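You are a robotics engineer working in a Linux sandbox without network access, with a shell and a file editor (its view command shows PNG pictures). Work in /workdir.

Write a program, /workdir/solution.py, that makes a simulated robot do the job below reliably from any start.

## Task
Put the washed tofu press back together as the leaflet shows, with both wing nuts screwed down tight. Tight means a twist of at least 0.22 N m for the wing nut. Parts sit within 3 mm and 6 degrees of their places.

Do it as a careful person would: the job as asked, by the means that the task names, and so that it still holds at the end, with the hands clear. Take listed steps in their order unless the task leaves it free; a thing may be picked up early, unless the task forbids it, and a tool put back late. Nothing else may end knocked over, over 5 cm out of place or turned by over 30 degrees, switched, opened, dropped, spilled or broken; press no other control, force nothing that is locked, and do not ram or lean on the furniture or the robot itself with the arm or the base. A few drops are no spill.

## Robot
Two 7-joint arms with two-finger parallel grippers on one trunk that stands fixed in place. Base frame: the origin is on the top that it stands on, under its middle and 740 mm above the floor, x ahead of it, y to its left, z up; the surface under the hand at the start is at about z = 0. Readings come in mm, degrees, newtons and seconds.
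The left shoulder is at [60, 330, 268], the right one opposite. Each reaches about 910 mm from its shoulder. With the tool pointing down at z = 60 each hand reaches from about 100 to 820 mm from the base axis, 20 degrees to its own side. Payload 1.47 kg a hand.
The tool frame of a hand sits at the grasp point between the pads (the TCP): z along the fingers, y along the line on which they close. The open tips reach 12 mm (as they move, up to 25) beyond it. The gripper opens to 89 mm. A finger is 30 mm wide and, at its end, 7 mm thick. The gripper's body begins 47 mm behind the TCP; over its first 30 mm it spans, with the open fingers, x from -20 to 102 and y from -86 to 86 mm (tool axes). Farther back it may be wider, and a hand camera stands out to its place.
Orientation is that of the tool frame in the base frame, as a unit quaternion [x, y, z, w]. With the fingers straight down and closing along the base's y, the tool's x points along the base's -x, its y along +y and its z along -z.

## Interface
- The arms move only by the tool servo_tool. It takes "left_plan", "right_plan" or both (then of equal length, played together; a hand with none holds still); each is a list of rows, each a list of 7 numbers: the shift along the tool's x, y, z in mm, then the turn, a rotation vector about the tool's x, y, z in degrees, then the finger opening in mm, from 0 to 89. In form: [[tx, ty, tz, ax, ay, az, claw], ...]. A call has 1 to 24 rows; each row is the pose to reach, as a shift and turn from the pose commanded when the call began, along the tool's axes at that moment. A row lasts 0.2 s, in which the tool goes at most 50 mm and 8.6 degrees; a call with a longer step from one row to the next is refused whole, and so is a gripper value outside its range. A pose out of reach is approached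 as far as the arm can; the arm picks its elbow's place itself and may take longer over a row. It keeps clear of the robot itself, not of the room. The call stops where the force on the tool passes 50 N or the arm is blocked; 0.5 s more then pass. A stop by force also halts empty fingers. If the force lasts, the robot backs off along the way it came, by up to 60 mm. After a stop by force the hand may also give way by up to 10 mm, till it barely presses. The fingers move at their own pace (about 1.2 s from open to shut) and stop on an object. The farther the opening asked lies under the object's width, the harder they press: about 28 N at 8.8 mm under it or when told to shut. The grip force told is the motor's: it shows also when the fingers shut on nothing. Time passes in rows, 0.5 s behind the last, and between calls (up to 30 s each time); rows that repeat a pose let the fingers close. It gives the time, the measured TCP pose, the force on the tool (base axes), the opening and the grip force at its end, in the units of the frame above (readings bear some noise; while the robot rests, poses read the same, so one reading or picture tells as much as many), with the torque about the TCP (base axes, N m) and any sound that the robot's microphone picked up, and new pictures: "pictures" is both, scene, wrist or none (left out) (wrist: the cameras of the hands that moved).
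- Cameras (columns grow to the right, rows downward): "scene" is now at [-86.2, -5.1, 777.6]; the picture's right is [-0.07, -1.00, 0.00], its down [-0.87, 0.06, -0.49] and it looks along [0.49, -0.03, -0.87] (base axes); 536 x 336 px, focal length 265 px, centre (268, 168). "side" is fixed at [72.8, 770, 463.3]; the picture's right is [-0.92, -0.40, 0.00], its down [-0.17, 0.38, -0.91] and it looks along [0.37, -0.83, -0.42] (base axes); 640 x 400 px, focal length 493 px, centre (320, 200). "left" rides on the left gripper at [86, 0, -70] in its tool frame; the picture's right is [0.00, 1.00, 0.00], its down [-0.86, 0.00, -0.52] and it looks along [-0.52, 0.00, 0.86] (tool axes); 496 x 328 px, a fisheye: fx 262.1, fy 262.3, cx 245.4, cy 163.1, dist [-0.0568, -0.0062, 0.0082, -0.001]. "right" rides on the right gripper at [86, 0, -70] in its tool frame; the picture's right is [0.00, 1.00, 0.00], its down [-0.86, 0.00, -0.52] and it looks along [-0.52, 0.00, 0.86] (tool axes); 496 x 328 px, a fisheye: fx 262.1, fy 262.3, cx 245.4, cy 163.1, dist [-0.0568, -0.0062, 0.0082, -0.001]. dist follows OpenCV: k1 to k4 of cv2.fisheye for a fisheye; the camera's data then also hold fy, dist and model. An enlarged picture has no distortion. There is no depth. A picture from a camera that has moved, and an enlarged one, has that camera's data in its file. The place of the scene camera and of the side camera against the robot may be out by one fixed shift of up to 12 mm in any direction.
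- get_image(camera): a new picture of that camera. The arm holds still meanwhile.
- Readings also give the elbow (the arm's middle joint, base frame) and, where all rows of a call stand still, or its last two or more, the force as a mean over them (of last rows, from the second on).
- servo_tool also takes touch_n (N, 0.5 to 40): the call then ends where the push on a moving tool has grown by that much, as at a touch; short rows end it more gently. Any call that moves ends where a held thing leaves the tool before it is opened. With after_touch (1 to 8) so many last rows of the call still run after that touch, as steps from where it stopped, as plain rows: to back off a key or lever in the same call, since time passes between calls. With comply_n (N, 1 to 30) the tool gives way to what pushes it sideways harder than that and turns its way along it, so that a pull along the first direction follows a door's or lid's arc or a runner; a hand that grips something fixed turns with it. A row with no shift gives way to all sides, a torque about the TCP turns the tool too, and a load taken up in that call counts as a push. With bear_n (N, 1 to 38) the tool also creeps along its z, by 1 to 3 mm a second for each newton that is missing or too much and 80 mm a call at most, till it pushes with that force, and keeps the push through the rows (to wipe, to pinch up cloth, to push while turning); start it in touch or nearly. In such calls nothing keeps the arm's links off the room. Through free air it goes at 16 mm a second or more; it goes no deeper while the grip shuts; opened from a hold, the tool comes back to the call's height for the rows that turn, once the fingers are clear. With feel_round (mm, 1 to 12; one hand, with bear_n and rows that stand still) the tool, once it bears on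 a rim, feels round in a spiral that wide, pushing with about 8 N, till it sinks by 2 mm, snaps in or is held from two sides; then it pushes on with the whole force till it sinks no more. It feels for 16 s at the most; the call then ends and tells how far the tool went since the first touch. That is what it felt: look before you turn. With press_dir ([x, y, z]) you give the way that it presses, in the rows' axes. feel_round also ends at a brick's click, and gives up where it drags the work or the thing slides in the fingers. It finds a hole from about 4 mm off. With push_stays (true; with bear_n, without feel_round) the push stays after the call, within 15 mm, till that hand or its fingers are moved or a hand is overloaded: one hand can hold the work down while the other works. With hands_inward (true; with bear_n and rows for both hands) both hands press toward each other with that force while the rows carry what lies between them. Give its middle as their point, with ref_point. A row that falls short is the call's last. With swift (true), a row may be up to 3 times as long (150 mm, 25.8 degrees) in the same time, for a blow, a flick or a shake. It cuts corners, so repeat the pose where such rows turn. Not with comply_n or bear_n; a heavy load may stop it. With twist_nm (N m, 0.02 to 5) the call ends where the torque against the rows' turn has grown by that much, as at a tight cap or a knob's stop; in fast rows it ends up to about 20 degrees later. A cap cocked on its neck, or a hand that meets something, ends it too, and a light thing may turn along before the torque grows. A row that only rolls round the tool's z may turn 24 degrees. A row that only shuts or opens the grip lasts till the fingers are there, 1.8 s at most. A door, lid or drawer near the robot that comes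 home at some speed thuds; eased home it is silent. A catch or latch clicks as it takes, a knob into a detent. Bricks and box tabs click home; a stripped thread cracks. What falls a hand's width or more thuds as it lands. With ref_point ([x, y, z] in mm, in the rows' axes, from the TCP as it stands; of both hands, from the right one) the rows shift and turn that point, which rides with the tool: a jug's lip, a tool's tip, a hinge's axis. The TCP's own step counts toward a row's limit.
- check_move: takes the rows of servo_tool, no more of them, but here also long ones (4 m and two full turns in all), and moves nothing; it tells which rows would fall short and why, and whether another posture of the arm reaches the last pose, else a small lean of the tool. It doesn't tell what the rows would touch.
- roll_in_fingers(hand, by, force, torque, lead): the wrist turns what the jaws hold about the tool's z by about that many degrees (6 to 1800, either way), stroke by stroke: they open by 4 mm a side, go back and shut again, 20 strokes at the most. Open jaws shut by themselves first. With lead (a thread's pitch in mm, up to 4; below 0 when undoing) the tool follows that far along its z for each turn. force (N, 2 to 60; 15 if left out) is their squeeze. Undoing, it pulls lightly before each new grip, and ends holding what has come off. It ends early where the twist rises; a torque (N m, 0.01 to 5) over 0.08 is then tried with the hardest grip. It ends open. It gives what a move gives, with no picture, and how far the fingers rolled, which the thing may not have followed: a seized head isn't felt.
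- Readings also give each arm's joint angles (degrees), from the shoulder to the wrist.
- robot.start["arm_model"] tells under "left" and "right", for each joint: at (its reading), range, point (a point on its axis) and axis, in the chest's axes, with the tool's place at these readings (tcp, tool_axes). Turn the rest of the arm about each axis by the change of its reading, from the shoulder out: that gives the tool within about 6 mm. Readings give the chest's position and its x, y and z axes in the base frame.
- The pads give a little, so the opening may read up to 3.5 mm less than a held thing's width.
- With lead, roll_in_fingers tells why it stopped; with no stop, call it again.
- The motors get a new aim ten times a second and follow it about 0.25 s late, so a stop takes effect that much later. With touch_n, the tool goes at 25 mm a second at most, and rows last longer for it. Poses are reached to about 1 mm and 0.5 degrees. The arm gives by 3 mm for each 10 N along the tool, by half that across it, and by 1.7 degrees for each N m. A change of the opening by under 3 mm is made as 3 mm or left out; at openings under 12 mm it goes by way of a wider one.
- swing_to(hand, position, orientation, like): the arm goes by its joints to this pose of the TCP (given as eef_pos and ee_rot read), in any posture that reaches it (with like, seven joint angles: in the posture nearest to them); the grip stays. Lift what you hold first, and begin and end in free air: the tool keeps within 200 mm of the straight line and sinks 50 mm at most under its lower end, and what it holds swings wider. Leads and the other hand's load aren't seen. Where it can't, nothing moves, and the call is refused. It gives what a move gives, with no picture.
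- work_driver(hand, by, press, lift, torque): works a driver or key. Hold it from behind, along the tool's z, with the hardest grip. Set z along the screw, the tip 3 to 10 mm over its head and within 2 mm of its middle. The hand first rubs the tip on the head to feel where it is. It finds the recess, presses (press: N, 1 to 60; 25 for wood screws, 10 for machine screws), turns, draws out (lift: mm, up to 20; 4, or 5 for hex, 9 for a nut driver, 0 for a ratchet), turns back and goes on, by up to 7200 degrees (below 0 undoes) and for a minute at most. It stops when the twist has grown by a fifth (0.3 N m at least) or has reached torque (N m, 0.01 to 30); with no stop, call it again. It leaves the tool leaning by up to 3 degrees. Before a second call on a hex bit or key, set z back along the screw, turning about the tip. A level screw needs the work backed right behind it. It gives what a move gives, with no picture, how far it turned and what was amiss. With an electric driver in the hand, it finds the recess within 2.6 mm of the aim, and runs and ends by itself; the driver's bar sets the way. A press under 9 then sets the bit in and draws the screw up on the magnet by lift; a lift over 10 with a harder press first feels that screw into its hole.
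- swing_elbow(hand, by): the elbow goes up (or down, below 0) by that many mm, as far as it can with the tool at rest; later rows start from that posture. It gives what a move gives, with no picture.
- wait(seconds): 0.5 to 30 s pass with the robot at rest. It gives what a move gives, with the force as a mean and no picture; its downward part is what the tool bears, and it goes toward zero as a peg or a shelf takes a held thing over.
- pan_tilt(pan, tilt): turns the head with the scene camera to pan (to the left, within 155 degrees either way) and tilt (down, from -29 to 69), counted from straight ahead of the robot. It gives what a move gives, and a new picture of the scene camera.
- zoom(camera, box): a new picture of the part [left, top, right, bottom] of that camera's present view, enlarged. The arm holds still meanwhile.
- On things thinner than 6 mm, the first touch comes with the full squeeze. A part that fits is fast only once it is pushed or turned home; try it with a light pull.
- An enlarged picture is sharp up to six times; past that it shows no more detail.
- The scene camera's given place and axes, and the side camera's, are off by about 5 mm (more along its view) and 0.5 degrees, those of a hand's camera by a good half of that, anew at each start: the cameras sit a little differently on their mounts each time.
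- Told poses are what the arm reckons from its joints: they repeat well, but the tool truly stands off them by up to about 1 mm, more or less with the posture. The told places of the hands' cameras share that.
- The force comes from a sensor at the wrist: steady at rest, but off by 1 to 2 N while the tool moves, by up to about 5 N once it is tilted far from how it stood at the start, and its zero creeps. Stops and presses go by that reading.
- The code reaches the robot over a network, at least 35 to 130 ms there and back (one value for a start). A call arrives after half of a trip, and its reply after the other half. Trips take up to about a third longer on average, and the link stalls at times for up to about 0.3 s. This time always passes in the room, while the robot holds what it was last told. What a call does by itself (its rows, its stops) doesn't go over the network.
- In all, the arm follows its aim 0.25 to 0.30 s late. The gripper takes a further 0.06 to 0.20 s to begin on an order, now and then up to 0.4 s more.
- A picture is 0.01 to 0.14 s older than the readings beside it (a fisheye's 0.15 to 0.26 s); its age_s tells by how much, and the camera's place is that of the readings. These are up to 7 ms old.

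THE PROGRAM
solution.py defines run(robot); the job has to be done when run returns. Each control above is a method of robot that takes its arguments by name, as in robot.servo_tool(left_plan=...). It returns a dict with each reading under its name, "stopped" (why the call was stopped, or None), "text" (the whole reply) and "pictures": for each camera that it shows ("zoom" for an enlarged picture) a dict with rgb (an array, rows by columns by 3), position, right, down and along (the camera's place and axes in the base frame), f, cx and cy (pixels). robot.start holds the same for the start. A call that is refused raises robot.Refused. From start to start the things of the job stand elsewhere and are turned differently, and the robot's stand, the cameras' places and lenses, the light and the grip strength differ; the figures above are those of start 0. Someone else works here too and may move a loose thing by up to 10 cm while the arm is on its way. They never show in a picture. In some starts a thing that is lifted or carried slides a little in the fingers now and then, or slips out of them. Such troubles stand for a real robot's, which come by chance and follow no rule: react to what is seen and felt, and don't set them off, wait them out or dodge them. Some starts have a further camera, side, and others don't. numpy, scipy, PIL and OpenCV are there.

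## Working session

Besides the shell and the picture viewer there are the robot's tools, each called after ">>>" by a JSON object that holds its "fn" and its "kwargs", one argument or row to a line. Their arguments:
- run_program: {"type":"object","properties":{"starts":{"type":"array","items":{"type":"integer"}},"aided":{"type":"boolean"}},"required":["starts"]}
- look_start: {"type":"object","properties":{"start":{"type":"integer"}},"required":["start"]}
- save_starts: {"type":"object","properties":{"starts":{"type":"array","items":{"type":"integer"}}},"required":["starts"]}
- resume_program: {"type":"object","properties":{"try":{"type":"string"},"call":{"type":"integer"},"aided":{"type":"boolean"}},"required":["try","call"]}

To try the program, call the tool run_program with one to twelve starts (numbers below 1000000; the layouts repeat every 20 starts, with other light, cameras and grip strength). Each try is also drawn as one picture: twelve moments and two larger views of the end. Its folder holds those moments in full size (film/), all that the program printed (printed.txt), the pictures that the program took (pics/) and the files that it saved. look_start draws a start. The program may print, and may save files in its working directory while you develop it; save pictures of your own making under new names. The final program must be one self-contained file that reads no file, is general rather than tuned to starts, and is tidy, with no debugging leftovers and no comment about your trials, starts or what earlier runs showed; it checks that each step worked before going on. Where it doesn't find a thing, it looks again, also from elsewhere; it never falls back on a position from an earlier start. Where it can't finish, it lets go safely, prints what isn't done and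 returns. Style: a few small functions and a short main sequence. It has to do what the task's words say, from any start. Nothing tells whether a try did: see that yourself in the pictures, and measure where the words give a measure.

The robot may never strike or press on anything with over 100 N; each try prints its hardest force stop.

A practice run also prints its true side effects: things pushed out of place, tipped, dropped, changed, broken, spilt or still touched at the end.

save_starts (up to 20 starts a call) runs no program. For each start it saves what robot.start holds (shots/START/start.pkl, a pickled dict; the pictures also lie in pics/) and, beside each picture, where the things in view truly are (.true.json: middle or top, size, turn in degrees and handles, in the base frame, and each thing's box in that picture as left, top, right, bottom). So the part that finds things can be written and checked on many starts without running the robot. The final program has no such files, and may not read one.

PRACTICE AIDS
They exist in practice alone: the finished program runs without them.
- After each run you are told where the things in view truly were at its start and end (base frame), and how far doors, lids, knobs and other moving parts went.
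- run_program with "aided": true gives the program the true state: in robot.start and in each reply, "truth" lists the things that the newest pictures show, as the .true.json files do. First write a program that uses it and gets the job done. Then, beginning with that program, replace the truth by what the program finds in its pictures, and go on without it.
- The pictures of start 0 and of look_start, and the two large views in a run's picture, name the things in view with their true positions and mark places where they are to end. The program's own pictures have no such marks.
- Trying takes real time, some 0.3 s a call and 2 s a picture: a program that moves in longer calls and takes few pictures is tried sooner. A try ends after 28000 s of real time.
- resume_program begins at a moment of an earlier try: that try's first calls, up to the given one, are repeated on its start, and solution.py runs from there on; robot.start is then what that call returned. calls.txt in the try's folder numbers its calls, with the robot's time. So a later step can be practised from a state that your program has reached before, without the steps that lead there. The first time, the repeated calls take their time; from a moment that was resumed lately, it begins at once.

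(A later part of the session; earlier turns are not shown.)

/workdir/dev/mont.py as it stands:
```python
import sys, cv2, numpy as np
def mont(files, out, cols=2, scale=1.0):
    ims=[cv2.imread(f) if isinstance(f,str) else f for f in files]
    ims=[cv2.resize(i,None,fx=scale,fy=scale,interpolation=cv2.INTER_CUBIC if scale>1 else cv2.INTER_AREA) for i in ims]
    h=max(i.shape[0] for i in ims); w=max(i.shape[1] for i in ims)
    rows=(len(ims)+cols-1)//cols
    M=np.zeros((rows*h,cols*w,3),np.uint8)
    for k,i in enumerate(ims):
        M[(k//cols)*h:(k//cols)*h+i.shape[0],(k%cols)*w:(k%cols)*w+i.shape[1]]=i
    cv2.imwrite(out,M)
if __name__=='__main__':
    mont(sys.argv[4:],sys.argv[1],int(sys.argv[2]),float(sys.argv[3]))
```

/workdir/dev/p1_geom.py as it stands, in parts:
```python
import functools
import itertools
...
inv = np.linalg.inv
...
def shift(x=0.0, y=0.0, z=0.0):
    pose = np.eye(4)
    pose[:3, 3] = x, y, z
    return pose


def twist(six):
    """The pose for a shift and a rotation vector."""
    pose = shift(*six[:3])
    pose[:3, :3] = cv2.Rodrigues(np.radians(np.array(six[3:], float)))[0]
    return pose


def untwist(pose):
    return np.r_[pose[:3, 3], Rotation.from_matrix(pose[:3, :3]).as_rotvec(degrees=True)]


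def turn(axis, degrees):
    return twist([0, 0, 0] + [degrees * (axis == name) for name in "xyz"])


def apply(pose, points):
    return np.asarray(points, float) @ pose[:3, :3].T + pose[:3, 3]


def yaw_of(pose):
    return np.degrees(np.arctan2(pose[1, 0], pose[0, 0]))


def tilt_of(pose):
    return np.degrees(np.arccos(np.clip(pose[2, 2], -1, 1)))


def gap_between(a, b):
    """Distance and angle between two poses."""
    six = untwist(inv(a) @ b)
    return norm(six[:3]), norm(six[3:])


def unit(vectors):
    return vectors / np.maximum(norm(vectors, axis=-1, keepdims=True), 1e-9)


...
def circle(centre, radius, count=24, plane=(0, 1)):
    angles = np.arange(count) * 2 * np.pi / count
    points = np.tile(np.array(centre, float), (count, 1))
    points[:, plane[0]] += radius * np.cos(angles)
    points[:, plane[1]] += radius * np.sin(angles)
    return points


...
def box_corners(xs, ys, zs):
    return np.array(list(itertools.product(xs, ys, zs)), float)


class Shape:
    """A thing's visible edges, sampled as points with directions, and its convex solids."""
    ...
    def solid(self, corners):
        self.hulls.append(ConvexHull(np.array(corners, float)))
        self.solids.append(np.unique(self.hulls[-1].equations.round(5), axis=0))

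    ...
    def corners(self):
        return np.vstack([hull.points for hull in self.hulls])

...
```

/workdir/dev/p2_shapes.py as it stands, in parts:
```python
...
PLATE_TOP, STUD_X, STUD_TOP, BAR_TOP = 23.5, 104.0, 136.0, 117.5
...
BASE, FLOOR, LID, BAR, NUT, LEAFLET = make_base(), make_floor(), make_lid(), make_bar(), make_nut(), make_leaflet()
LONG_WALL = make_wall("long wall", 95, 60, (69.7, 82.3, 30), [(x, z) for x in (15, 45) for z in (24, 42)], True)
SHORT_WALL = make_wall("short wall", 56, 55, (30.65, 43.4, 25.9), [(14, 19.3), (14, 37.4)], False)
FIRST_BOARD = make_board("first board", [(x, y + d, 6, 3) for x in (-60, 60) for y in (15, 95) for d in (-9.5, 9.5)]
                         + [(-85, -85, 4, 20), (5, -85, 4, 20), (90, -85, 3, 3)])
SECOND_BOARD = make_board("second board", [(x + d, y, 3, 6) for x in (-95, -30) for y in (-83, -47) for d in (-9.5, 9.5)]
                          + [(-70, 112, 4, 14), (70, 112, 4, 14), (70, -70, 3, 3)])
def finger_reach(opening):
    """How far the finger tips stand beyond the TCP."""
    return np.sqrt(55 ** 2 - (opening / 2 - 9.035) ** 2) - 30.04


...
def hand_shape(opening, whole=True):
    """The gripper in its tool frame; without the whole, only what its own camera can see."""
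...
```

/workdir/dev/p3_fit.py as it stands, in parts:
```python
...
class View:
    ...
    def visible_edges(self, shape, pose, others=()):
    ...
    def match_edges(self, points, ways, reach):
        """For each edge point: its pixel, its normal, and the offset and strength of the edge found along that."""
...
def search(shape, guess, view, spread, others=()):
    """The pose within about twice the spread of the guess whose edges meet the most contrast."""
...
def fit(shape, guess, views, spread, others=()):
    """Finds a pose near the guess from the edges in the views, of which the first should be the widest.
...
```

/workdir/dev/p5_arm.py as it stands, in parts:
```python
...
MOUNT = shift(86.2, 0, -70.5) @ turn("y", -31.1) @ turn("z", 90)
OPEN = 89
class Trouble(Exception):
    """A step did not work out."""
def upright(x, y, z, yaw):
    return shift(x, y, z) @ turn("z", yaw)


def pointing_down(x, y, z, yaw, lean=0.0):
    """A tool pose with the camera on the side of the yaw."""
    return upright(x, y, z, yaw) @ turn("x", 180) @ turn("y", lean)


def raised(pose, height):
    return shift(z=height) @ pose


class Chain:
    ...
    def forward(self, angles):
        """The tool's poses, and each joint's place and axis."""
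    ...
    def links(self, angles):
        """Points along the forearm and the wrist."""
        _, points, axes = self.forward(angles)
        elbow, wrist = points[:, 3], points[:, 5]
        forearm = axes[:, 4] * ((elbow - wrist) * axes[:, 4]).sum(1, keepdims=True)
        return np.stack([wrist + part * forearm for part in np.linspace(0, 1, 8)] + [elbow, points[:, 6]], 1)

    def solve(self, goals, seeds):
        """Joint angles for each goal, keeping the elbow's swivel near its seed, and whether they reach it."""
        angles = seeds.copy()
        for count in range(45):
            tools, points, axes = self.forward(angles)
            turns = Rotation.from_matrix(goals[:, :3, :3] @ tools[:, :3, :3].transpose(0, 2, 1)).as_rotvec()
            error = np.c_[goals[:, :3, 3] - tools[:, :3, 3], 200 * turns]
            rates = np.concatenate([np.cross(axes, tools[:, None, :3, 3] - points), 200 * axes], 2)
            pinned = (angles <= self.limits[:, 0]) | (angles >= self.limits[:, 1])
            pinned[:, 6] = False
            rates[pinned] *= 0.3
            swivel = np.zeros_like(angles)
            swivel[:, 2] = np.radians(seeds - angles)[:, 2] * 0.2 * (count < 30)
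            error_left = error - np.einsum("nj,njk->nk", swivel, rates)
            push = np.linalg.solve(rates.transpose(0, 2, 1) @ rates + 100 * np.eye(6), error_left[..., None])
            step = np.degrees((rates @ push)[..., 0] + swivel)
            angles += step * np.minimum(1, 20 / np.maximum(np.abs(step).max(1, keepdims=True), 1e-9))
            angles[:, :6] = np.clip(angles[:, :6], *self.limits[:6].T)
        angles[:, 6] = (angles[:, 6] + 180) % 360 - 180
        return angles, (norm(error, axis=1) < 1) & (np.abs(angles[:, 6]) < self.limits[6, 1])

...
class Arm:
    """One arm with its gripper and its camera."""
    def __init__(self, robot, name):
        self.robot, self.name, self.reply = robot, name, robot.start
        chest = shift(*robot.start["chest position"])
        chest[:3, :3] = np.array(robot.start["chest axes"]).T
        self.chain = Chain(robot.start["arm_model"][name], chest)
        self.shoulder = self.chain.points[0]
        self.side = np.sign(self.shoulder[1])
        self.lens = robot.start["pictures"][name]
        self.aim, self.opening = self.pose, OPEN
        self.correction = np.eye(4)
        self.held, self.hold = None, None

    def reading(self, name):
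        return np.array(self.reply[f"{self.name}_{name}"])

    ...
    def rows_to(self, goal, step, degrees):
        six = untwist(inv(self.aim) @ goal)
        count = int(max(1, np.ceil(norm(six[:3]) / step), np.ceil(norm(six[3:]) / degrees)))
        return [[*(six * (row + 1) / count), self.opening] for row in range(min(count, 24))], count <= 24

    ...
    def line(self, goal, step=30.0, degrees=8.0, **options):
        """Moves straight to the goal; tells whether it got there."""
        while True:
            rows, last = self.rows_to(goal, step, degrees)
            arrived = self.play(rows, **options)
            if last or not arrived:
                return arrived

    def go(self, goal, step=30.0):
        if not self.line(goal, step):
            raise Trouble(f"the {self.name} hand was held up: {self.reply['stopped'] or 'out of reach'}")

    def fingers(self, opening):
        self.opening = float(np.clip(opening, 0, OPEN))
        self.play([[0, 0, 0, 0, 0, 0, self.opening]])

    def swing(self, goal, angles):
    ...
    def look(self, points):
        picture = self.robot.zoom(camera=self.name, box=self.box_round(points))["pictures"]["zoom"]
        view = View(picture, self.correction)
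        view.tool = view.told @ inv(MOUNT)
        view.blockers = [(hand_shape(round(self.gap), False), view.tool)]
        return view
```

```bash
cd /workdir/dev; cat > p6_cell.py <<'E'
from p5_arm import *
# ---------------------------------------------------------------- the table with all that is on it; ways and grasps

TRAVEL_HEIGHT = 170.0
Grasp = collections.namedtuple("Grasp", "tool width cost")
Plan = collections.namedtuple("Plan", "cost arm grasp angles target")


class Thing:
    def __init__(self, kind, pose=None):
        self.kind, self.pose = kind, pose
        self.seat = None


def clearance(points, obstacles, limit=25.0):
    """The least distance of the points from the table and the obstacles, up to the limit."""
    least = min(limit, points[:, 2].min())
    for shape, pose in obstacles:
        local = apply(inv(pose), points)
        near = local[((local > shape.corners.min(0) - least) & (local < shape.corners.max(0) + least)).all(1)]
        if len(near):
            least = min(least, shape.distance(near).min())
    return least


def column(shape, x, y, levels):
    for (low, high), radius in levels:
        shape.solid(np.vstack([circle((x, y, z), radius, 12) for z in (low, high)]))


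class Cell:
    """The robot and what it knows of the things on the table."""

    def __init__(self, robot):
        self.robot = robot
        self.arms = [Arm(robot, "left"), Arm(robot, "right")]
        self.things = []
        self.body = Shape()
        column(self.body, 0, 0, [((0, 70), 56), ((70, 800), 36)])
        for arm in self.arms:
            column(self.body, *arm.shoulder[:2], [((0, 14), 65), ((14, 190), 48), ((190, 340), 66)])

    def of(self, kind):
        return [thing for thing in self.things if thing.kind is kind]

    @property
    def base(self):
        return self.of(BASE)[0]

    def other(self, arm):
        return self.arms[arm is self.arms[0]]

    def around(self, *without):
        """Shape and pose of each thing on the table."""
        left_out = without + tuple(arm.held for arm in self.arms)
        return [(thing.kind, thing.pose) for thing in self.things if thing not in left_out and thing.pose is not None]

    def obstacles(self, *without):
        return self.around(*without) + [(self.body, np.eye(4))]

    def postures(self, arm, poses):
        """For each pose the arm's best posture and its cost, which is infinite where there is none."""
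        angles, costs = arm.chain.postures(np.array(poses))
        links = arm.chain.links(angles.reshape(-1, 7))
        points = links.reshape(-1, 3)
        room = points[:, 2].copy()
        for shape, pose in self.obstacles():
            if apply(pose, shape.corners)[:, 2].max() > 100:
                room = np.minimum(room, shape.distance(apply(inv(pose), points)))
        room = room.reshape(*costs.shape, -1).min(2) - 52
        costs = np.where(room > 0, costs + 3 * np.exp(-np.abs(room) / 15), np.inf)
        costs += np.abs(angles - arm.angles).mean(2) / 100
        best = np.arange(len(costs)), costs.argmin(1)
        return angles[best], costs[best]

    def carried(self, arm):
        """Points on the hand and on what it holds, in the tool's frame."""
        points = hand_shape(round(arm.gap)).skin
        return points if arm.held is None else np.vstack([points, apply(arm.hold, arm.held.kind.skin)])

    def above(self, arm, pose, extra=0.0):
        return raised(pose, max(0.0, TRAVEL_HEIGHT + extra - apply(pose, self.carried(arm))[:, 2].min()))

    def swing_is_free(self, arm, start, end):
        other, points = self.other(arm), self.carried(arm)
        obstacles = self.obstacles() + [(hand_shape(OPEN), other.pose)]
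        path = np.linspace(start, end, int(np.abs(end - start).max() / 4) + 3)
        return (all(clearance(apply(pose, points), obstacles) > 8 for pose in arm.chain.forward(path)[0][1:-1])
                and clearance(arm.chain.links(path).reshape(-1, 3), obstacles, 60) > 48)

    def rest_pose(self, arm):
        return pointing_down(arm.shoulder[0] + 140, arm.shoulder[1] + 270 * arm.side, 270, 62 * arm.side)

    def hop(self, arm, goal, angles, detour=True):
        """Rises, swings over to the goal in the given posture, and stays above it."""
        for extra in (0, 50, 110):
            ends = np.array([self.above(arm, arm.aim, extra), self.above(arm, goal, extra)])
            postures, reached = arm.chain.solve(ends, np.array([arm.angles, angles]))
            if reached.all() and self.swing_is_free(arm, *postures):
                if gap_between(arm.aim, ends[0])[0] > 3:
                    arm.go(ends[0], 40)
                return arm.swing(ends[1], postures[1])
        if not detour:
            raise Trouble(f"the {arm.name} arm has no free way")
        halt = pointing_down(arm.shoulder[0] + 290, arm.shoulder[1] - 40 * arm.side, 300, 0)
        self.hop(arm, halt, self.postures(arm, [halt])[0][0], False)
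        self.hop(arm, goal, angles, False)

    def travel(self, arm, goal, angles=None):
        """Brings the tool to the goal over the top of everything, with the other arm out of the way."""
        if angles is None:
            (angles,), (cost,) = self.postures(arm, [goal])
            if cost == np.inf:
                raise Trouble(f"the {arm.name} arm doesn't reach")
        distance, angle = gap_between(arm.aim, goal)
        if distance > 25 or angle > 20 or np.abs(angles - arm.angles).max() > 60:
            self.park(self.other(arm))
            self.hop(arm, goal, angles)
        arm.go(goal, 40)

    def park(self, arm):
        goal = self.rest_pose(arm)
        if gap_between(arm.aim, goal)[0] > 150:
            self.hop(arm, goal, self.postures(arm, [goal])[0][0])


@functools.lru_cache(None)
def grasps_of(kind):
    """Ways to pinch the part from an edge of a pair of its faces, with how much each is disliked."""
    grasps = []
    for frame, width, half_x, half_z in kind.pinches:
        for quarter in range(4):
            along, across = (half_x, half_z) if quarter % 2 == 0 else (half_z, half_x)
            edge = frame @ turn("y", 90 * quarter) @ shift(z=-across)
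            depths = [depth for depth in (20, 14, 10, 7) if depth < 2 * across]
            offsets = [offset for offset in range(-56, 57, 7) if abs(offset) <= max(0, along - 8)]
            for offset, depth, lean, spin in itertools.product(offsets, depths, range(-45, 46, 15), (0, 180)):
                tool = edge @ shift(offset, 0, depth) @ turn("y", lean) @ turn("z", spin) @ shift(z=-finger_reach(width))
                cost = (offset / 20) ** 2 + abs(lean) / 30 + 3 * (1 - depth / depths[0]) + 3 * (quarter % 2)
                grasps.append(Grasp(tool, width, cost))
    return grasps


def swept_hand(width, play):
    """Points of the hand as it closes on that width from that much wider."""
    opening = min(OPEN, round(width + play))
    return hand_shape(opening).skin + (0, 0, finger_reach(width) - finger_reach(opening))


def crowding(points, tool, obstacles):
    """The cost of the hand's nearness to the obstacles; the finger tips may come close to what lies under them."""
    room = clearance(apply(raised(tool, 1.2), points), obstacles, 15)
    return 10 / room if room > 2.4 else np.inf


def slant(tool):
    return 180 - tilt_of(tool)


def plans_for(cell, thing, targets, grasps, steepest=50):
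    """Ways to take the thing and bring it to one of the targets, the better ones first."""
    options = []
    for grasp in grasps:
        first = slant(thing.pose @ grasp.tool)
        for target in targets if first < 50 else ():
            last = slant(target @ grasp.tool)
            if last < steepest:
                options.append((grasp.cost + (first / 45) ** 2 + (last / 45) ** 2, grasp, target))
    options.sort(key=lambda option: option[0])
    obstacles = cell.obstacles(thing)
    for start in range(0, len(options), 250):
        free = []
        for cost, grasp, target in options[start:start + 250]:
            cost += crowding(swept_hand(grasp.width, 8), target @ grasp.tool, obstacles)
            if cost < np.inf:
                hand = swept_hand(grasp.width, 14)
                cost += crowding(hand, thing.pose @ grasp.tool, obstacles)
                if cost < np.inf and thing.kind.distance(apply(grasp.tool, hand)).min() > 3:
                    free.append((cost, grasp, target))
        plans = []
        for arm in cell.arms if free else ():
            angles, first = cell.postures(arm, [thing.pose @ grasp.tool for _, grasp, _ in free])
            last = cell.postures(arm, [target @ grasp.tool for _, grasp, target in free])[1]
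            plans += [Plan(cost + first[k] + last[k], arm, grasp, angles[k], target)
                      for k, (cost, grasp, target) in enumerate(free) if first[k] + last[k] < np.inf]
        yield from sorted(plans, key=lambda plan: plan.cost)
E
sed -i 's/^import functools/import collections\nimport functools/' p1_geom.py
cat > tr.py <<'E'
from p6_cell import *
KINDS={'tofu press base':BASE,'slotted floor':FLOOR,'long side wall':LONG_WALL,'short end wall':SHORT_WALL,'pressing lid':LID,'cross bar':BAR,'wing nut':NUT,'tofu press leaflet':LEAFLET,'first tofu press board':FIRST_BOARD,'second tofu press board':SECOND_BOARD}
def from_truth(things):
    out=[]
    for t in things:
        k=KINDS.get(t['name'])
        if k is None: continue
        c=t['centre']; P=upright(*c,t['yaw'])
        if k is NUT and t['tilt']>45: P=P@turn('x',90)
        if k is LEAFLET: P=upright(c[0],c[1],0,t['yaw']+90)@shift(-96.5)
        else: P=P@shift(z=-t['size'][2]/2)
        out.append(Thing(k,P))
    return out
E
cat > t10.py <<'E'
import pickle,time,json,sys
from tr import *
np.set_printoptions(suppress=True,linewidth=200,precision=1)
class R: pass
SEATS={FLOOR:[shift(z=23.5)],LONG_WALL:[shift(0,37,18.5),shift(0,-37,18.5)],SHORT_WALL:[upright(76,0,23.5,90),upright(-76,0,23.5,90)],LID:[shift(z=35.5)],BAR:[shift(z=101.5)]}
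for s in map(int,sys.argv[1:]):
    r=R(); r.start=pickle.load(open('/workdir/shots/%d/start.pkl'%s,'rb'))
    c=Cell(r); c.things=from_truth(json.load(open('/workdir/shots/%d/pics/000_scene.true.json'%s))['things'])
    out=[]
    for k,seats in SEATS.items():
        for th,seat in zip(c.of(k),seats):
            t=time.time()
            p=next(plans_for(c,th,[c.base.pose@seat@tw for tw in k.twins],grasps_of(k)),None)
            if p is None: out.append(k.name+' NONE')
            else:
                tip=apply(p.grasp.tool,(0,0,finger_reach(p.grasp.width)))
                out.append('%s%s c%.1f x%d z%d l%d j5=%d %.1fs'%(k.name[:3],p.arm.name[0].upper(),p.cost,tip[0],tip[2],slant(p.target@p.grasp.tool),p.angles[4],time.time()-t))
            th.pose=c.base.pose@seat
    print(s,' | '.join(out))
E
python3 t10.py 0 1 2 3 4 5
```

```text
0 sloR c8.8 x-21 z4 l0 j5=0 0.7s | lonR c2.7 x0 z40 l0 j5=0 2.0s | lonL c2.3 x0 z40 l0 j5=0 1.9s | shoL c11.3 x6 z48 l29 j5=23 1.4s | shoR c14.3 x6 z48 l29 j5=-166 1.4s | lidR c3.0 x0 z45 l0 j5=0 1.7s | croR c3.8 x0 z2 l0 j5=0 1.4s
1 sloL c12.9 x-21 z4 l0 j5=46 0.6s | lonL c3.4 x0 z39 l14 j5=20 1.8s | lonL c2.7 x0 z40 l0 j5=0 1.8s | shoL c10.3 x6 z48 l29 j5=29 1.4s | shoL c10.8 x6 z48 l29 j5=28 1.4s | lidR c3.0 x0 z45 l0 j5=0 1.7s | croR c3.3 x0 z2 l0 j5=0 1.6s
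2 sloR c7.1 x21 z5 l0 j5=0 0.6s | lonR c2.2 x0 z40 l0 j5=0 1.8s | lonR c2.3 x0 z40 l0 j5=0 1.8s | shoL c10.3 x6 z48 l29 j5=31 1.4s | shoL c10.2 x6 z48 l29 j5=29 1.4s | lidR c3.2 x0 z46 l14 j5=16 1.7s | croR c3.0 x0 z2 l0 j5=0 1.8s
3 sloL c9.7 x-7 z2 l0 j5=39 0.6s | lonL c2.9 x0 z40 l0 j5=0 1.9s | lonL c2.9 x0 z40 l0 j5=0 1.9s | shoL c10.7 x6 z48 l29 j5=30 1.4s | shoL c11.0 x6 z48 l29 j5=28 1.4s | lidR c2.9 x0 z45 l0 j5=0 1.6s | croR c3.1 x0 z2 l0 j5=0 1.7s
4 sloL c12.0 x-21 z4 l0 j5=45 0.6s | lonL c3.8 x0 z39 l14 j5=20 1.9s | lonL c3.0 x0 z40 l0 j5=0 2.0s | shoL c10.4 x6 z48 l29 j5=33 1.4s | shoL c11.6 x6 z48 l29 j5=31 1.5s | lidR c3.6 x0 z46 l14 j5=0 1.7s | croR c3.0 x0 z2 l0 j5=0 1.8s
5 sloL c8.9 x-7 z5 l0 j5=0 0.7s | lonL c2.9 x0 z40 l0 j5=0 2.0s | lonL c2.8 x0 z40 l0 j5=0 2.0s | shoL c11.3 x6 z48 l29 j5=31 1.4s | shoL c10.4 x6 z48 l29 j5=29 1.4s | lidR c2.7 x0 z45 l0 j5=0 1.7s | croR c2.9 x0 z2 l0 j5=0 1.7s
```

```bash
cd /workdir/dev; cat > p7_task.py <<'E'
from p6_cell import *
# ---------------------------------------------------------------- looking, taking and putting

HOVER = 65.0
SEATS = [(FLOOR, shift(z=PLATE_TOP), 10), (LONG_WALL, shift(0, 37, 18.5), 5), (LONG_WALL, shift(0, -37, 18.5), 5),
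         (SHORT_WALL, upright(76, 0, PLATE_TOP, 90), 55), (SHORT_WALL, upright(-76, 0, PLATE_TOP, 90), 55),
         (LID, shift(z=35.5), 43), (BAR, shift(z=BAR_TOP - 16), 35)]


def outline(thing):
    return apply(thing.pose, thing.kind.corners)


def viewpoint(point, distance, yaw, lean):
    """A tool pose whose camera looks at the point."""
    eye = pointing_down(0, 0, 0, yaw, lean) @ MOUNT
    eye[:3, 3] = point - distance * eye[:3, 2]
    return eye @ inv(MOUNT)


def calibrate(cell, arm):
    """Finds how the hand's camera sits on its mount, from views of the base from several sides."""
    base, sightings = cell.base, []
    outward = np.degrees(np.arctan2(*(base.pose[1::-1, 3] - arm.shoulder[1::-1])))
    for swivel, lean in ((-110, 0), (0, 20), (110, 0), (0, -15)):
        cell.travel(arm, viewpoint(base.pose[:3, 3], 310, outward + swivel, lean))
        view = arm.look(outline(base))
        pose, share, information = fit(BASE, base.pose, [view], (7, 7, 6, 1, 1, 2), cell.around(base))
        dump("cal", view, [(BASE, pose)], share)  #D
        sightings.append((view.told, inv(view.pose) @ pose, information))
    flat = upright(*base.pose[:2, 3], 0, yaw_of(base.pose))

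    def misfits(x):
        rows = [x[:6] / (3, 3, 5, 0.3, 0.3, 0.3)]
        for told, seen, information in sightings:
            doubt = np.linalg.cholesky(inv(information) + np.diag(np.repeat([0.15, 0.03], 3) ** 2))
            rows.append(np.linalg.solve(doubt, untwist(inv(flat @ upright(*x[6:8], 0, x[8])) @ told @ twist(x[:6]) @ seen)))
        return np.concatenate(rows)

    best = least_squares(misfits, np.zeros(9))
    note("calibrated", arm.name, best.x, best.cost)  #D
    arm.correction, base.pose = twist(best.x[:6]), flat @ upright(*best.x[6:8], 0, best.x[8])


def relocate(cell, arm, thing):
    view = arm.look(outline(thing))
    pose, share, _ = fit(thing.kind, thing.pose, [view], (3, 3, 3, 5, 5, 3), cell.around(thing))
    pose, share, _ = fit(thing.kind, pose, [view], (2, 2, 2, 3, 3, 2), cell.around(thing))
    dump("locate", view, [(thing.kind, pose)], share, untwist(inv(thing.pose) @ pose))  #D
    thing.pose = pose


def take(cell, thing, targets, grasps, steepest=50):
    """Picks the thing up so that it can be brought to one of the targets; gives the plan."""
    seen_from = None
    for _ in range(6):
        plan = next(plans_for(cell, thing, targets, grasps, steepest))
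        arm, tool = plan.arm, thing.pose @ plan.grasp.tool
        note("plan", thing.kind.name, arm.name, plan.cost, untwist(plan.grasp.tool), plan.angles)  #D
        cell.travel(arm, raised(tool, HOVER), plan.angles)
        if seen_from is None or gap_between(seen_from, arm.aim)[0] > 25:
            arm.fingers(OPEN)
            relocate(cell, arm, thing)
            seen_from = arm.aim
            continue
        arm.opening = min(OPEN, plan.grasp.width + 14)
        arm.go(raised(tool, 40))
        arm.go(raised(tool, 25))
        arm.line(tool, 4, touch_n=8)
        note("down", arm.reply["stopped"], untwist(inv(tool) @ arm.pose))  #D
        arm.fingers(plan.grasp.width - 10)
        note("gap", arm.gap, arm.reading("force"), arm.reading("finger_force"))  #D
        arm.held, arm.hold = thing, inv(plan.grasp.tool)
        arm.go(raised(tool, 15), 5)
        arm.go(raised(tool, 50))
        note("lifted", arm.gap, arm.reading("force"))  #D
        return plan


def measure_hold(cell, arm, view):
    thing = arm.held
    closing = np.abs(arm.hold[1, :3]) > 0.7
    spread = np.r_[np.where(closing, 0.6, 2.5), np.where(closing, 3, 0.7)]
    pose, share, _ = fit(thing.kind, view.tool @ arm.hold, [view], spread, cell.around())
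    dump("hold", view, [(thing.kind, pose)], share, untwist(inv(view.tool @ arm.hold) @ pose))  #D
    arm.hold, thing.pose = inv(view.tool) @ pose, pose


def measure_base(cell, arm, view):
    base = cell.base
    others = cell.around(base) + ([(arm.held.kind, arm.held.pose)] if arm.held else [])
    pose, share, _ = fit(BASE, base.pose, [view], (1.5, 1.5, 0.7, 0.2, 0.2, 0.7), others)
    dump("base", view, [(BASE, pose)], share, untwist(inv(base.pose) @ pose), others=others)  #D
    base.pose = pose
    for thing in cell.things:
        if thing.seat is not None:
            thing.pose = pose @ thing.seat


def let_go(arm, width):
    arm.fingers(width + 7)
    arm.held = None
    arm.go(raised(arm.aim, 30), 10)


def insert(cell, arm, seat, entry, width):
    thing, base = arm.held, cell.base
    cell.travel(arm, raised(base.pose @ seat @ inv(arm.hold), entry + 30))
    for height in (entry + 6, entry + 6, entry + 6):
        view = arm.look(np.vstack([apply(base.pose, BASE.points), apply(arm.pose @ arm.hold, thing.kind.corners)]))
        measure_hold(cell, arm, view)
        measure_base(cell, arm, view)
        error = untwist(inv(base.pose @ seat) @ thing.pose)
        note("error", error, untwist(inv(arm.aim) @ view.tool))  #D
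        if norm(error[:2]) < 0.3 and abs(error[5]) < 0.2 and error[2] < entry + 10:
            break
        goal = raised(base.pose @ seat @ inv(arm.hold), height) @ inv(view.tool) @ arm.aim
        arm.go(raised(goal, 10))
        arm.go(goal, 5)
    goal = base.pose @ seat @ inv(arm.hold)
    arm.line(raised(arm.aim, goal[2, 3] - arm.aim[2, 3] - 4), 2.5, touch_n=6)
    note("inserted", arm.reply["stopped"], untwist(inv(base.pose @ seat) @ arm.pose @ arm.hold), arm.reading("force"))  #D
    let_go(arm, width)
    thing.seat, thing.pose = seat, base.pose @ seat
    arm.fingers(OPEN)
    arm.go(raised(arm.aim, 40))
    view = arm.look(apply(base.pose, BASE.points))
    measure_base(cell, arm, view)
    pose, share, _ = fit(thing.kind, thing.pose, [view], (2, 2, 3, 3, 3, 2), cell.around(thing))
    dump("check", view, [(thing.kind, pose)], share, untwist(inv(thing.pose) @ pose))  #D


def run(robot):
    cell = Cell(robot)
    cell.things = from_truth(robot.start["truth"]["things"] if isinstance(robot.start["truth"], dict) else robot.start["truth"])
    for arm in cell.arms:
        calibrate(cell, arm)
    for kind, seat, entry in SEATS:
        thing = [thing for thing in cell.of(kind) if thing.seat is None][0]
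        plan = take(cell, thing, [cell.base.pose @ seat @ twin for twin in kind.twins], grasps_of(kind))
        insert(cell, plan.arm, inv(cell.base.pose) @ plan.target, entry, plan.grasp.width)
E
cat > debug.py <<'E'
import pickle
np.set_printoptions(suppress=True,linewidth=200,precision=2)
_log=open('log.txt','w'); _n=[0]
def _fmt(a):
    if isinstance(a,np.ndarray): return '['+' '.join('%.2f'%v if abs(v)<20 else '%.0f'%v for v in a.ravel())+']'
    if isinstance(a,float): return '%.2f'%a
    return str(a)
def note(*a): print(*map(_fmt,a),file=_log,flush=True)
def dump(tag,view,items,*a,others=()):
    _n[0]+=1
    note('#%d'%_n[0],tag,*a)
    im=view.rgb[...,::-1].astype(np.uint8).copy()
    for shape,pose in items:
        p,w=view.visible_edges(shape,pose,others)
        if not len(p): continue
        px,n,o,st=view.match_edges(apply(pose,p),w@pose[:3,:3].T,2.5)
        for q,oo,s in zip(px.round().astype(int),o,st): im[q[1],q[0]]=(0,220,0) if s>3 and abs(oo)<1 else (0,0,255)
    cv2.imwrite('d%03d.png'%_n[0],im)
    pickle.dump(dict(rgb=view.rgb.astype(np.uint8),told=view.told,pose=view.pose,f=view.f,centre=view.centre,gap=getattr(view,'gap',None),items=[(s.name,p) for s,p in items],others=[(s.name,p) for s,p in others]),open('d%03d.pkl'%_n[0],'wb'))
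E
cat > build.py <<'E'
import re,sys
final='final' in sys.argv
extra=[a for a in sys.argv[1:] if a.endswith('.py')]
import glob
files=sorted(glob.glob('/workdir/dev/p[0-9]_*.py'))+([] if final else ['/workdir/dev/debug.py','/workdir/dev/tr.py']+extra)
out=[]
for f in files:
    s=open(f).read()
    s=re.sub(r'^from (p\d_\w+|tr) import \*\n','',s,flags=re.M)
    if final: s=re.sub(r'^.*#D\n','',s,flags=re.M)
    out.append(s.strip('\n'))
open('/workdir/solution.py','w').write('\n\n\n'.join(out)+'\n')
E
sed -i 's/        view.tool = view.told @ inv(MOUNT)/        view.tool = view.told @ inv(MOUNT)\n        view.gap = self.gap  #D/' p5_arm.py
python3 build.py; cd ..; python3 -c "import solution"; rm log.txt
```

```text
(no output)
```

>>> {"fn": "run_program", "kwargs": {
  "starts": [0],
  "aided": true
}}

```text
start 0: the program crashed; ended at 41 s after 29 calls; force stops 0; side effects: none; picture: runs/009_start0/film.png
truly, at the start (base frame, mm): tofu press base middle [351.0, -34.0, 68.0], turned 34.0 degrees; slotted floor middle [187.0, 252.0, 11.0], turned 85.0 degrees; long side wall middle [363.0, 275.0, 38.0], turned -92.0 degrees; short end wall middle [292.0, -261.0, 36.0], turned 0.0 degrees; long side wall middle [443.0, 272.0, 38.0], turned -92.0 degrees; short end wall middle [292.0, -326.0, 36.0], turned 0.0 degrees; pressing lid middle [382.0, -452.0, 41.0], turned -103.0 degrees; cross bar middle [484.0, -462.0, 20.0], turned 77.0 degrees; wing nut middle [172.0, 116.0, 9.0], turned 171.0 degrees; wing nut middle [246.0, -458.0, 17.0], turned 178.0 degrees; tofu press leaflet middle [622.0, -40.0, 133.0], turned -90.0 degrees; second tofu press board middle [357.0, -357.0, 9.0], turned -90.0 degrees; first tofu press board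 middle [348.0, 276.0, 9.0], turned -92.0 degrees
truly, at the end (base frame, mm): tofu press base middle [351.0, -34.0, 68.0], turned 34.0 degrees; slotted floor middle [187.0, 252.0, 11.0], turned 85.0 degrees; long side wall middle [363.0, 275.0, 38.0], turned -92.0 degrees; short end wall middle [292.0, -261.0, 36.0], turned 0.0 degrees; long side wall middle [443.0, 272.0, 38.0], turned -92.0 degrees; short end wall middle [292.0, -326.0, 36.0], turned 0.0 degrees; pressing lid middle [382.0, -452.0, 41.0], turned -103.0 degrees; cross bar middle [484.0, -462.0, 20.0], turned 77.0 degrees; wing nut middle [172.0, 116.0, 9.0], turned 171.0 degrees; wing nut middle [246.0, -458.0, 17.0], turned 178.0 degrees; tofu press leaflet middle [622.0, -40.0, 133.0], turned -90.0 degrees; first tofu press board middle [348.0, 276.0, 9.0], turned -92.0 degrees
Traceback (most recent call last):
  File "solution.py", line 969, in run
    plan = take(cell, thing, [cell.base.pose @ seat @ twin for twin in kind.twins], grasps_of(kind))
  File "solution.py", line 889, in take
    cell.travel(arm, raised(tool, HOVER), plan.angles)
    ~~~~~~~~~~~^^^^^^^^^^^^^^^^^^^^^^^^^^^^^^^^^^^^^^^
  File "solution.py", line 760, in travel
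    self.hop(arm, goal, angles)
    ~~~~~~~~^^^^^^^^^^^^^^^^^^^
  File "solution.py", line 744, in hop
    return arm.swing(ends[1], postures[1])
           ~~~~~~~~~^^^^^^^^^^^^^^^^^^^^^^
  File "solution.py", line 616, in swing
    raise Trouble(f"the {self.name} arm finds no way: {refusal}") from None
<run_path>.Trouble: the right arm finds no way: it found no way there; nothing moved
```

```bash
cd /workdir/runs/009_start0; cat log.txt; tail -5 calls.txt | cut -c1-300; wc -l ../../solution.py
```

```text
#1 cal 0.95
#2 cal 0.95
#3 cal 0.98
#4 cal 0.97
calibrated left [-0.56 -0.57 9.06 0.18 -0.05 0.03 -0.51 0.48 0.46] 22.40
#5 cal 0.91
#6 cal 0.94
#7 cal 0.90
#8 cal 0.93
calibrated right [2.29 -1.49 3.06 0.05 -0.13 -0.02 -0.08 -1.45 -0.03] 7.60
plan slotted floor right 8.22 [-21 0.00 26 180 0.00 0.00] [77 35 0.12 103 -0.11 42 -7.50]
24 35.4 s zoom
25 38.4 s swing_to
26 39.3 s servo_tool
27 39.4 s zoom
28 41.1 s servo_tool
1005 ../../solution.py
```

```bash
cd /workdir/dev; cat > x1.py <<'E'
def run(robot):
    cell=Cell(robot); L,R=cell.arms
    def probe(a,poses):
        rows=[[*map(float,untwist(inv(a.aim)@p)),89] for p in poses]
        return robot.check_move(**{a.name+'_plan':rows})['text']
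    cell.park(R)
    first=True
    for az in (62,110,165):
        g=pointing_down(60+250*np.cos(np.radians(az)),330+250*np.sin(np.radians(az)),270,az)
        q,c=cell.postures(L,[g]); L.go(raised(L.aim,1)); L.swing(g,q[0])
        p=robot.pan_tilt(pan=40,tilt=62)
        R.swing(pointing_down(330,100,200,45),cell.postures(R,[pointing_down(330,100,200,45)])[0][0])
        for b in (-70,-30,10):
            for z in (30,190):
                for dy in (0,90,180):
                    ps=[pointing_down(60+r*np.cos(np.radians(b)),330+r*np.sin(np.radians(b)),z,b+dy) for r in range(300,69,-10)]
                    t=probe(R,ps)
                    if first: print(t); first=False
                    note(az,b,z,dy,t[:260].replace('\n',' '))
E
python3 build.py x1.py
```

```text
(no output)
```

>>> {"fn": "run_program", "kwargs": {
  "starts": [0]
}}

```text
start 0: the program ran to its end; ended at 31 s after 67 calls; force stops 0; side effects: none; picture: runs/010_start0/film.png
truly, at the start (base frame, mm): tofu press base middle [351.0, -34.0, 68.0], turned 34.0 degrees; slotted floor middle [187.0, 252.0, 11.0], turned 85.0 degrees; long side wall middle [363.0, 275.0, 38.0], turned -92.0 degrees; short end wall middle [292.0, -261.0, 36.0], turned 0.0 degrees; long side wall middle [443.0, 272.0, 38.0], turned -92.0 degrees; short end wall middle [292.0, -326.0, 36.0], turned 0.0 degrees; pressing lid middle [382.0, -452.0, 41.0], turned -103.0 degrees; cross bar middle [484.0, -462.0, 20.0], turned 77.0 degrees; wing nut middle [172.0, 116.0, 9.0], turned 171.0 degrees; wing nut middle [246.0, -458.0, 17.0], turned 178.0 degrees; tofu press leaflet middle [622.0, -40.0, 133.0], turned -90.0 degrees; second tofu press board middle [357.0, -357.0, 9.0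], turned -90.0 degrees; first tofu press board middle [348.0, 276.0, 9.0], turned -92.0 degrees
truly, at the end (base frame, mm): tofu press base middle [351.0, -34.0, 68.0], turned 34.0 degrees; slotted floor middle [187.0, 252.0, 11.0], turned 85.0 degrees; long side wall middle [363.0, 275.0, 38.0], turned -92.0 degrees; short end wall middle [292.0, -261.0, 36.0], turned 0.0 degrees; long side wall middle [443.0, 272.0, 38.0], turned -92.0 degrees; short end wall middle [292.0, -326.0, 36.0], turned 0.0 degrees; pressing lid middle [382.0, -452.0, 41.0], turned -103.0 degrees; cross bar middle [484.0, -462.0, 20.0], turned 77.0 degrees; wing nut middle [172.0, 116.0, 9.0], turned 171.0 degrees; wing nut middle [246.0, -458.0, 17.0], turned 178.0 degrees; first tofu press board middle [348.0, 276.0, 9.0], turned -92.0 degrees; tofu press leaflet middle [622.0, -40.0, 133.0], turned -90.0 degrees
right hand would fall short: row 13, 14, 15, 16, 17, 18, 19, 20, 21, 22, 23, 24 (row 13: the arm would meet the other arm; short by 11.0 mm and 0.0 degrees; no clear posture reaches the last pose from here)
```

```bash
cd /workdir/runs/010_start0; python3 - <<'E'
import re,collections
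d=collections.defaultdict(list)
for l in open('log.txt'):
    a=l.split(); m=re.search(r'row (\d+): ([^;]*); short by ([\d.]+)',l)
    d[tuple(a[:3])].append('%4.0f %s'%(310-10*int(m[1])+float(m[3]),m[2][-18:]) if m else ' ok ')
for k,v in d.items(): print(k,' | '.join(v))
E
ls pics; python3 ../../dev/mont.py /workdir/tmp/a.png 3 1 pics/*scene*.png
```

```text
('62', '-70', '30')  191 meet the other arm |  192 meet the other arm |  193 meet the other arm
('62', '-70', '190')  218 meet the other arm |  214 meet the other arm |  244 meet the other arm
('62', '-30', '30')  179 meet the other arm |  176 meet the other arm |  179 meet the other arm
('62', '-30', '190')  196 meet the other arm |  225 meet the other arm |  249 meet the other arm
('62', '10', '30')  357 e arm is stretched |  357 e arm is stretched |  357 e arm is stretched
('62', '10', '190')  372 e arm is stretched |  372 e arm is stretched |  372 e arm is stretched
('110', '-70', '30')  157 meet the other arm |  156 meet the other arm |  171 t the robot's body
('110', '-70', '190')  265 meet the other arm |  265 meet the other arm |  265 meet the other arm
('110', '-30', '30')  197 meet the other arm |  196 meet the other arm |  196 meet the other arm
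('110', '-30', '190')  220 meet the other arm |  220 meet the other arm |  249 meet the other arm
('110', '10', '30')  357 e arm is stretched |  357 e arm is stretched |  357 e arm is stretched
('110', '10', '190')  372 e arm is stretched |  372 e arm is stretched |  372 e arm is stretched
('165', '-70', '30')  119 meet the other arm |  155 t the robot's body |  171 t the robot's body
('165', '-70', '190')  148 meet the other arm |  165 meet the other arm |  188 meet the other arm
('165', '-30', '30')  159 meet the other arm |  165 t the robot's body |  179 t the robot's body
('165', '-30', '190')  267 meet the other arm |  265 meet the other arm |  262 meet the other arm
('165', '10', '30')  357 e arm is stretched |  357 e arm is stretched |  357 e arm is stretched
('165', '10', '190')  373 e arm is stretched |  381 meet the other arm |  376 meet the other arm
000_left.json
000_left.png
000_right.json
000_right.png
000_scene.json
000_scene.png
000_side.json
000_side.png
005_scene.json
005_scene.png
028_scene.json
028_scene.png
051_scene.json
051_scene.png
```

View /workdir/tmp/a.png

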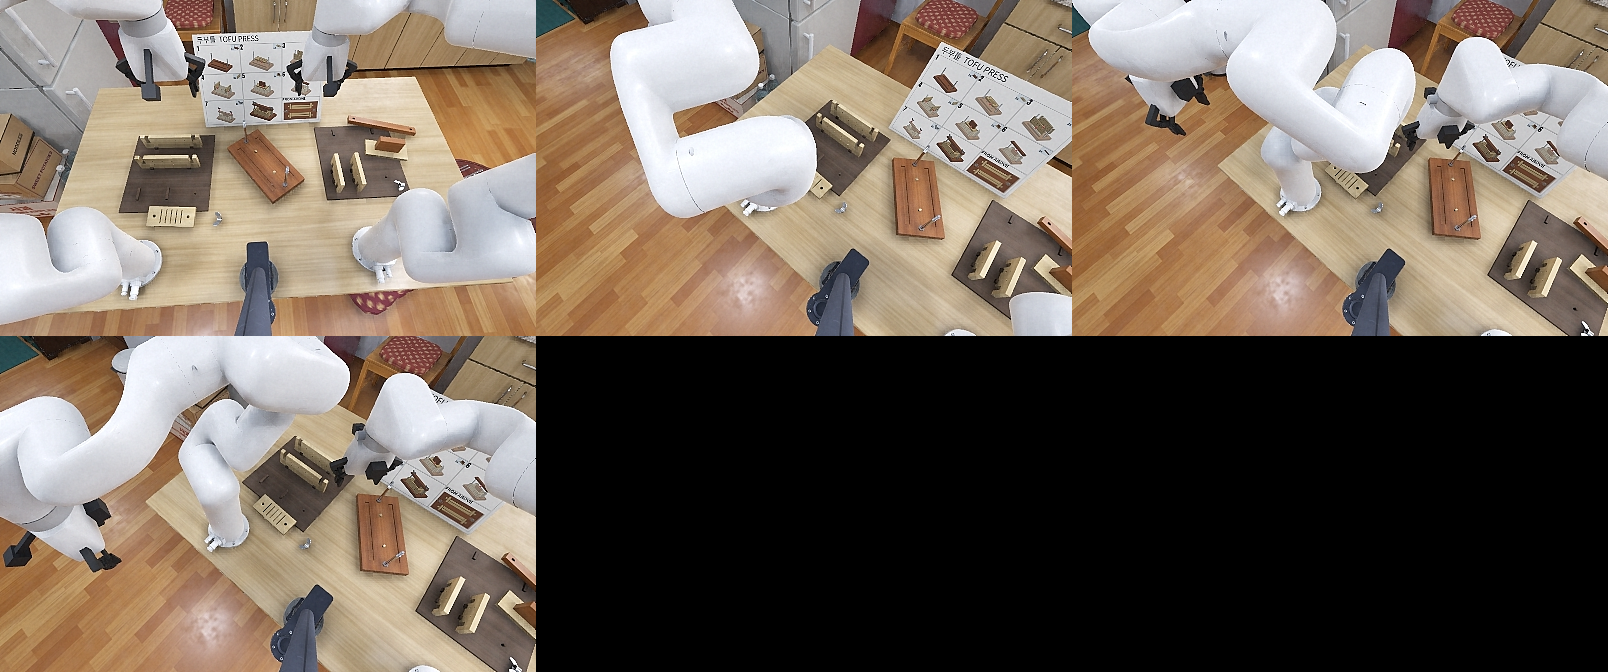

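```bash
cd /workdir/dev; python3 - <<'E'
s=open('p5_arm.py').read()
s=s.replace('''    def go(self, goal, step=30.0):
''','''    def reaches(self, goal):
        rows = np.array(self.rows_to(goal, 15, 8)[0]).tolist()
        return "fall short" not in self.robot.check_move(**{f"{self.name}_plan": rows})["text"]

    def go(self, goal, step=30.0):
''')
s=s.replace('''    def solve(self, goals, seeds):
''','''    def bulk(self, angles):
        """The room that the upper arm and the forearm take in one posture, with the margin that the robot keeps."""
        _, (points,), (axes,) = self.forward(angles[None])
        housing = points[1] + 105 * axes[1] * np.sign(self.axes[0, 2])
        ball = 80 * unit(np.delete(box_corners(*[(-1, 0, 1)] * 3), 13, 0))
        bulk = Shape()
        for ends in ([points[1], housing], [housing, points[2]], [points[3], points[5]], [points[5], points[6]]):
            bulk.solid(np.vstack([end + ball for end in ends]))
        return bulk

    def solve(self, goals, seeds):
''')
open('p5_arm.py','w').write(s)
s=open('p6_cell.py').read()
s=s.replace('''        self.body = Shape()
''','''        self.body = Shape()
        self.parked = {}
''')
s=s.replace('''((190, 340), 66)])
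''','''((190, 340), 66)])
            self.parked[arm] = arm.chain.bulk(self.postures(arm, [self.rest_pose(arm)], [])[0][0]), np.eye(4)
''')
s=s.replace('''    def postures(self, arm, poses):
        """For each pose the arm's best posture and its cost, which is infinite where there is none."""
''','''    def postures(self, arm, poses, obstacles=None):
        """For each pose the arm's best posture and its cost, which is infinite where there is none."""
''')
s=s.replace('''        points = links.reshape(-1, 3)
''','''        points = np.vstack([links, links[:, -1:] + (links[:, -1:] - links[:, :1])][:1]).reshape(-1, 3)
''').replace('''        links = arm.chain.links(angles.reshape(-1, 7))
        points = np.vstack([links, links[:, -1:] + (links[:, -1:] - links[:, :1])][:1]).reshape(-1, 3)
''','''        points = arm.chain.links(angles.reshape(-1, 7)).reshape(-1, 3)
''')
s=s.replace("        for shape, pose in self.obstacles():\n            if apply","        for shape, pose in self.obstacles() + [self.parked[self.other(arm)]] if obstacles is None else obstacles:\n            if apply")
s=s.replace('''        costs += np.abs(angles - arm.angles).mean(2) / 100
''','''        costs += np.abs(angles - arm.angles).mean(2) / 100
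        for refused in arm.refused:
            costs[np.abs(angles - refused).max(2) < 20] = np.inf
''')
s=s.replace("return pointing_down(arm.shoulder[0] + 140, arm.shoulder[1] + 270 * arm.side, 270, 62 * arm.side)","return pointing_down(arm.shoulder[0] - 60, arm.shoulder[1] + 370 * arm.side, 260, 60 * arm.side)")
s=s.replace('''            self.hop(arm, goal, angles)
        arm.go(goal, 40)
''','''            self.hop(arm, goal, angles)
        if not arm.reaches(goal):
            raise Trouble(f"the {arm.name} arm can't get down there")
        arm.go(goal, 40)
''')
s=s.replace('''            plans += [Plan(cost + first[k] + last[k], arm, grasp, angles[k], target)
                      for k, (cost, grasp, target) in enumerate(free) if first[k] + last[k] < np.inf]
''','''            first += (norm(thing.pose[:2, 3] - arm.shoulder[:2]) / 600) ** 2
            plans += [Plan(cost + first[k] + last[k], arm, grasp, angles[k], target)
                      for k, (cost, grasp, target) in enumerate(free) if first[k] + last[k] < np.inf]
''')
s=s.replace('''        return np.stack([wrist''','XX')
open('p6_cell.py','w').write(s)
s=open('p5_arm.py').read()
s=s.replace("        self.held, self.hold = None, None\n","        self.held, self.hold = None, None\n        self.refused = []\n")
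s=s.replace('''        _, points, axes = self.forward(angles)
        elbow''','''        tools, points, axes = self.forward(angles)
        elbow''').replace('''        return np.stack([wrist + part * forearm for part in np.linspace(0, 1, 8)] + [elbow, points[:, 6]], 1)
''','''        neck = tools[:, :3, 3] - 240 * tools[:, :3, 2]
        return np.stack([wrist + part * forearm for part in np.linspace(0, 1, 8)] + [elbow, points[:, 6], neck], 1)
''')
open('p5_arm.py','w').write(s)
s=open('p7_task.py').read()
s=s.replace('''        cell.travel(arm, raised(tool, HOVER), plan.angles)
''','''        try:
            cell.travel(arm, raised(tool, HOVER), plan.angles)
            if not arm.reaches(tool):
                raise Trouble("out of reach")
        except Trouble as trouble:
            note("refused", trouble)  #D
            arm.refused.append(plan.angles)
            continue
''').replace("for _ in range(6):\n        plan","for _ in range(12):\n        plan").replace('''        note("lifted"''','''        arm.refused.clear()
        note("lifted"''')
open('p7_task.py','w').write(s)
E
python3 - <<'E'
import pickle
from p6_cell import *
class R: pass
r=R(); r.start=pickle.load(open('/workdir/shots/0/start.pkl','rb'))
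c=Cell(r)
for a in c.arms: print(c.parked[a][0].hulls[0].points.mean(0), c.postures(a,[c.rest_pose(a)]))
E
python3 t10.py 0 1
```

```text
[111.95430394 338.30860299 267.9       ] (array([[-9.89922087e+01, -1.94565467e+01, -1.90460561e-01,
         1.31197257e+02, -6.91730967e-02,  6.82580018e+01,
        -3.91517789e+01]]), array([0.49065569]))
[ 111.95475761 -338.1057366   267.9       ] (array([[-9.89932882e+01, -1.94391341e+01, -1.90045241e-01,
         1.31172842e+02, -6.99433913e-02,  6.82589657e+01,
        -3.91473648e+01]]), array([0.54178535]))
0 sloL c14.2 x21 z5 l0 j5=-164 0.7s | lonL c3.0 x0 z40 l0 j5=0 2.2s | lonL c2.8 x0 z40 l0 j5=0 2.1s | shoL c12.4 x6 z48 l29 j5=23 1.6s | shoR c14.5 x6 z48 l29 j5=-166 1.6s | lidR c3.3 x0 z45 l0 j5=0 2.1s | croR c4.4 x0 z2 l0 j5=0 1.7s
1 sloL c13.0 x-21 z4 l0 j5=46 0.7s | lonL c3.7 x0 z39 l14 j5=20 2.3s | lonL c3.2 x0 z40 l0 j5=0 2.3s | shoL c11.0 x6 z48 l29 j5=29 1.7s | shoL c11.8 x6 z48 l29 j5=28 1.6s | lidR c3.2 x0 z45 l0 j5=0 2.0s | croR c3.8 x0 z2 l0 j5=0 1.8s
```

```bash
cd /workdir/dev; sed -i 's/arm.shoulder\[1\] + 370 \* arm.side, 260/arm.shoulder[1] + 400 * arm.side, 240/' p6_cell.py; python3 build.py
```

```text
(no output)
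```

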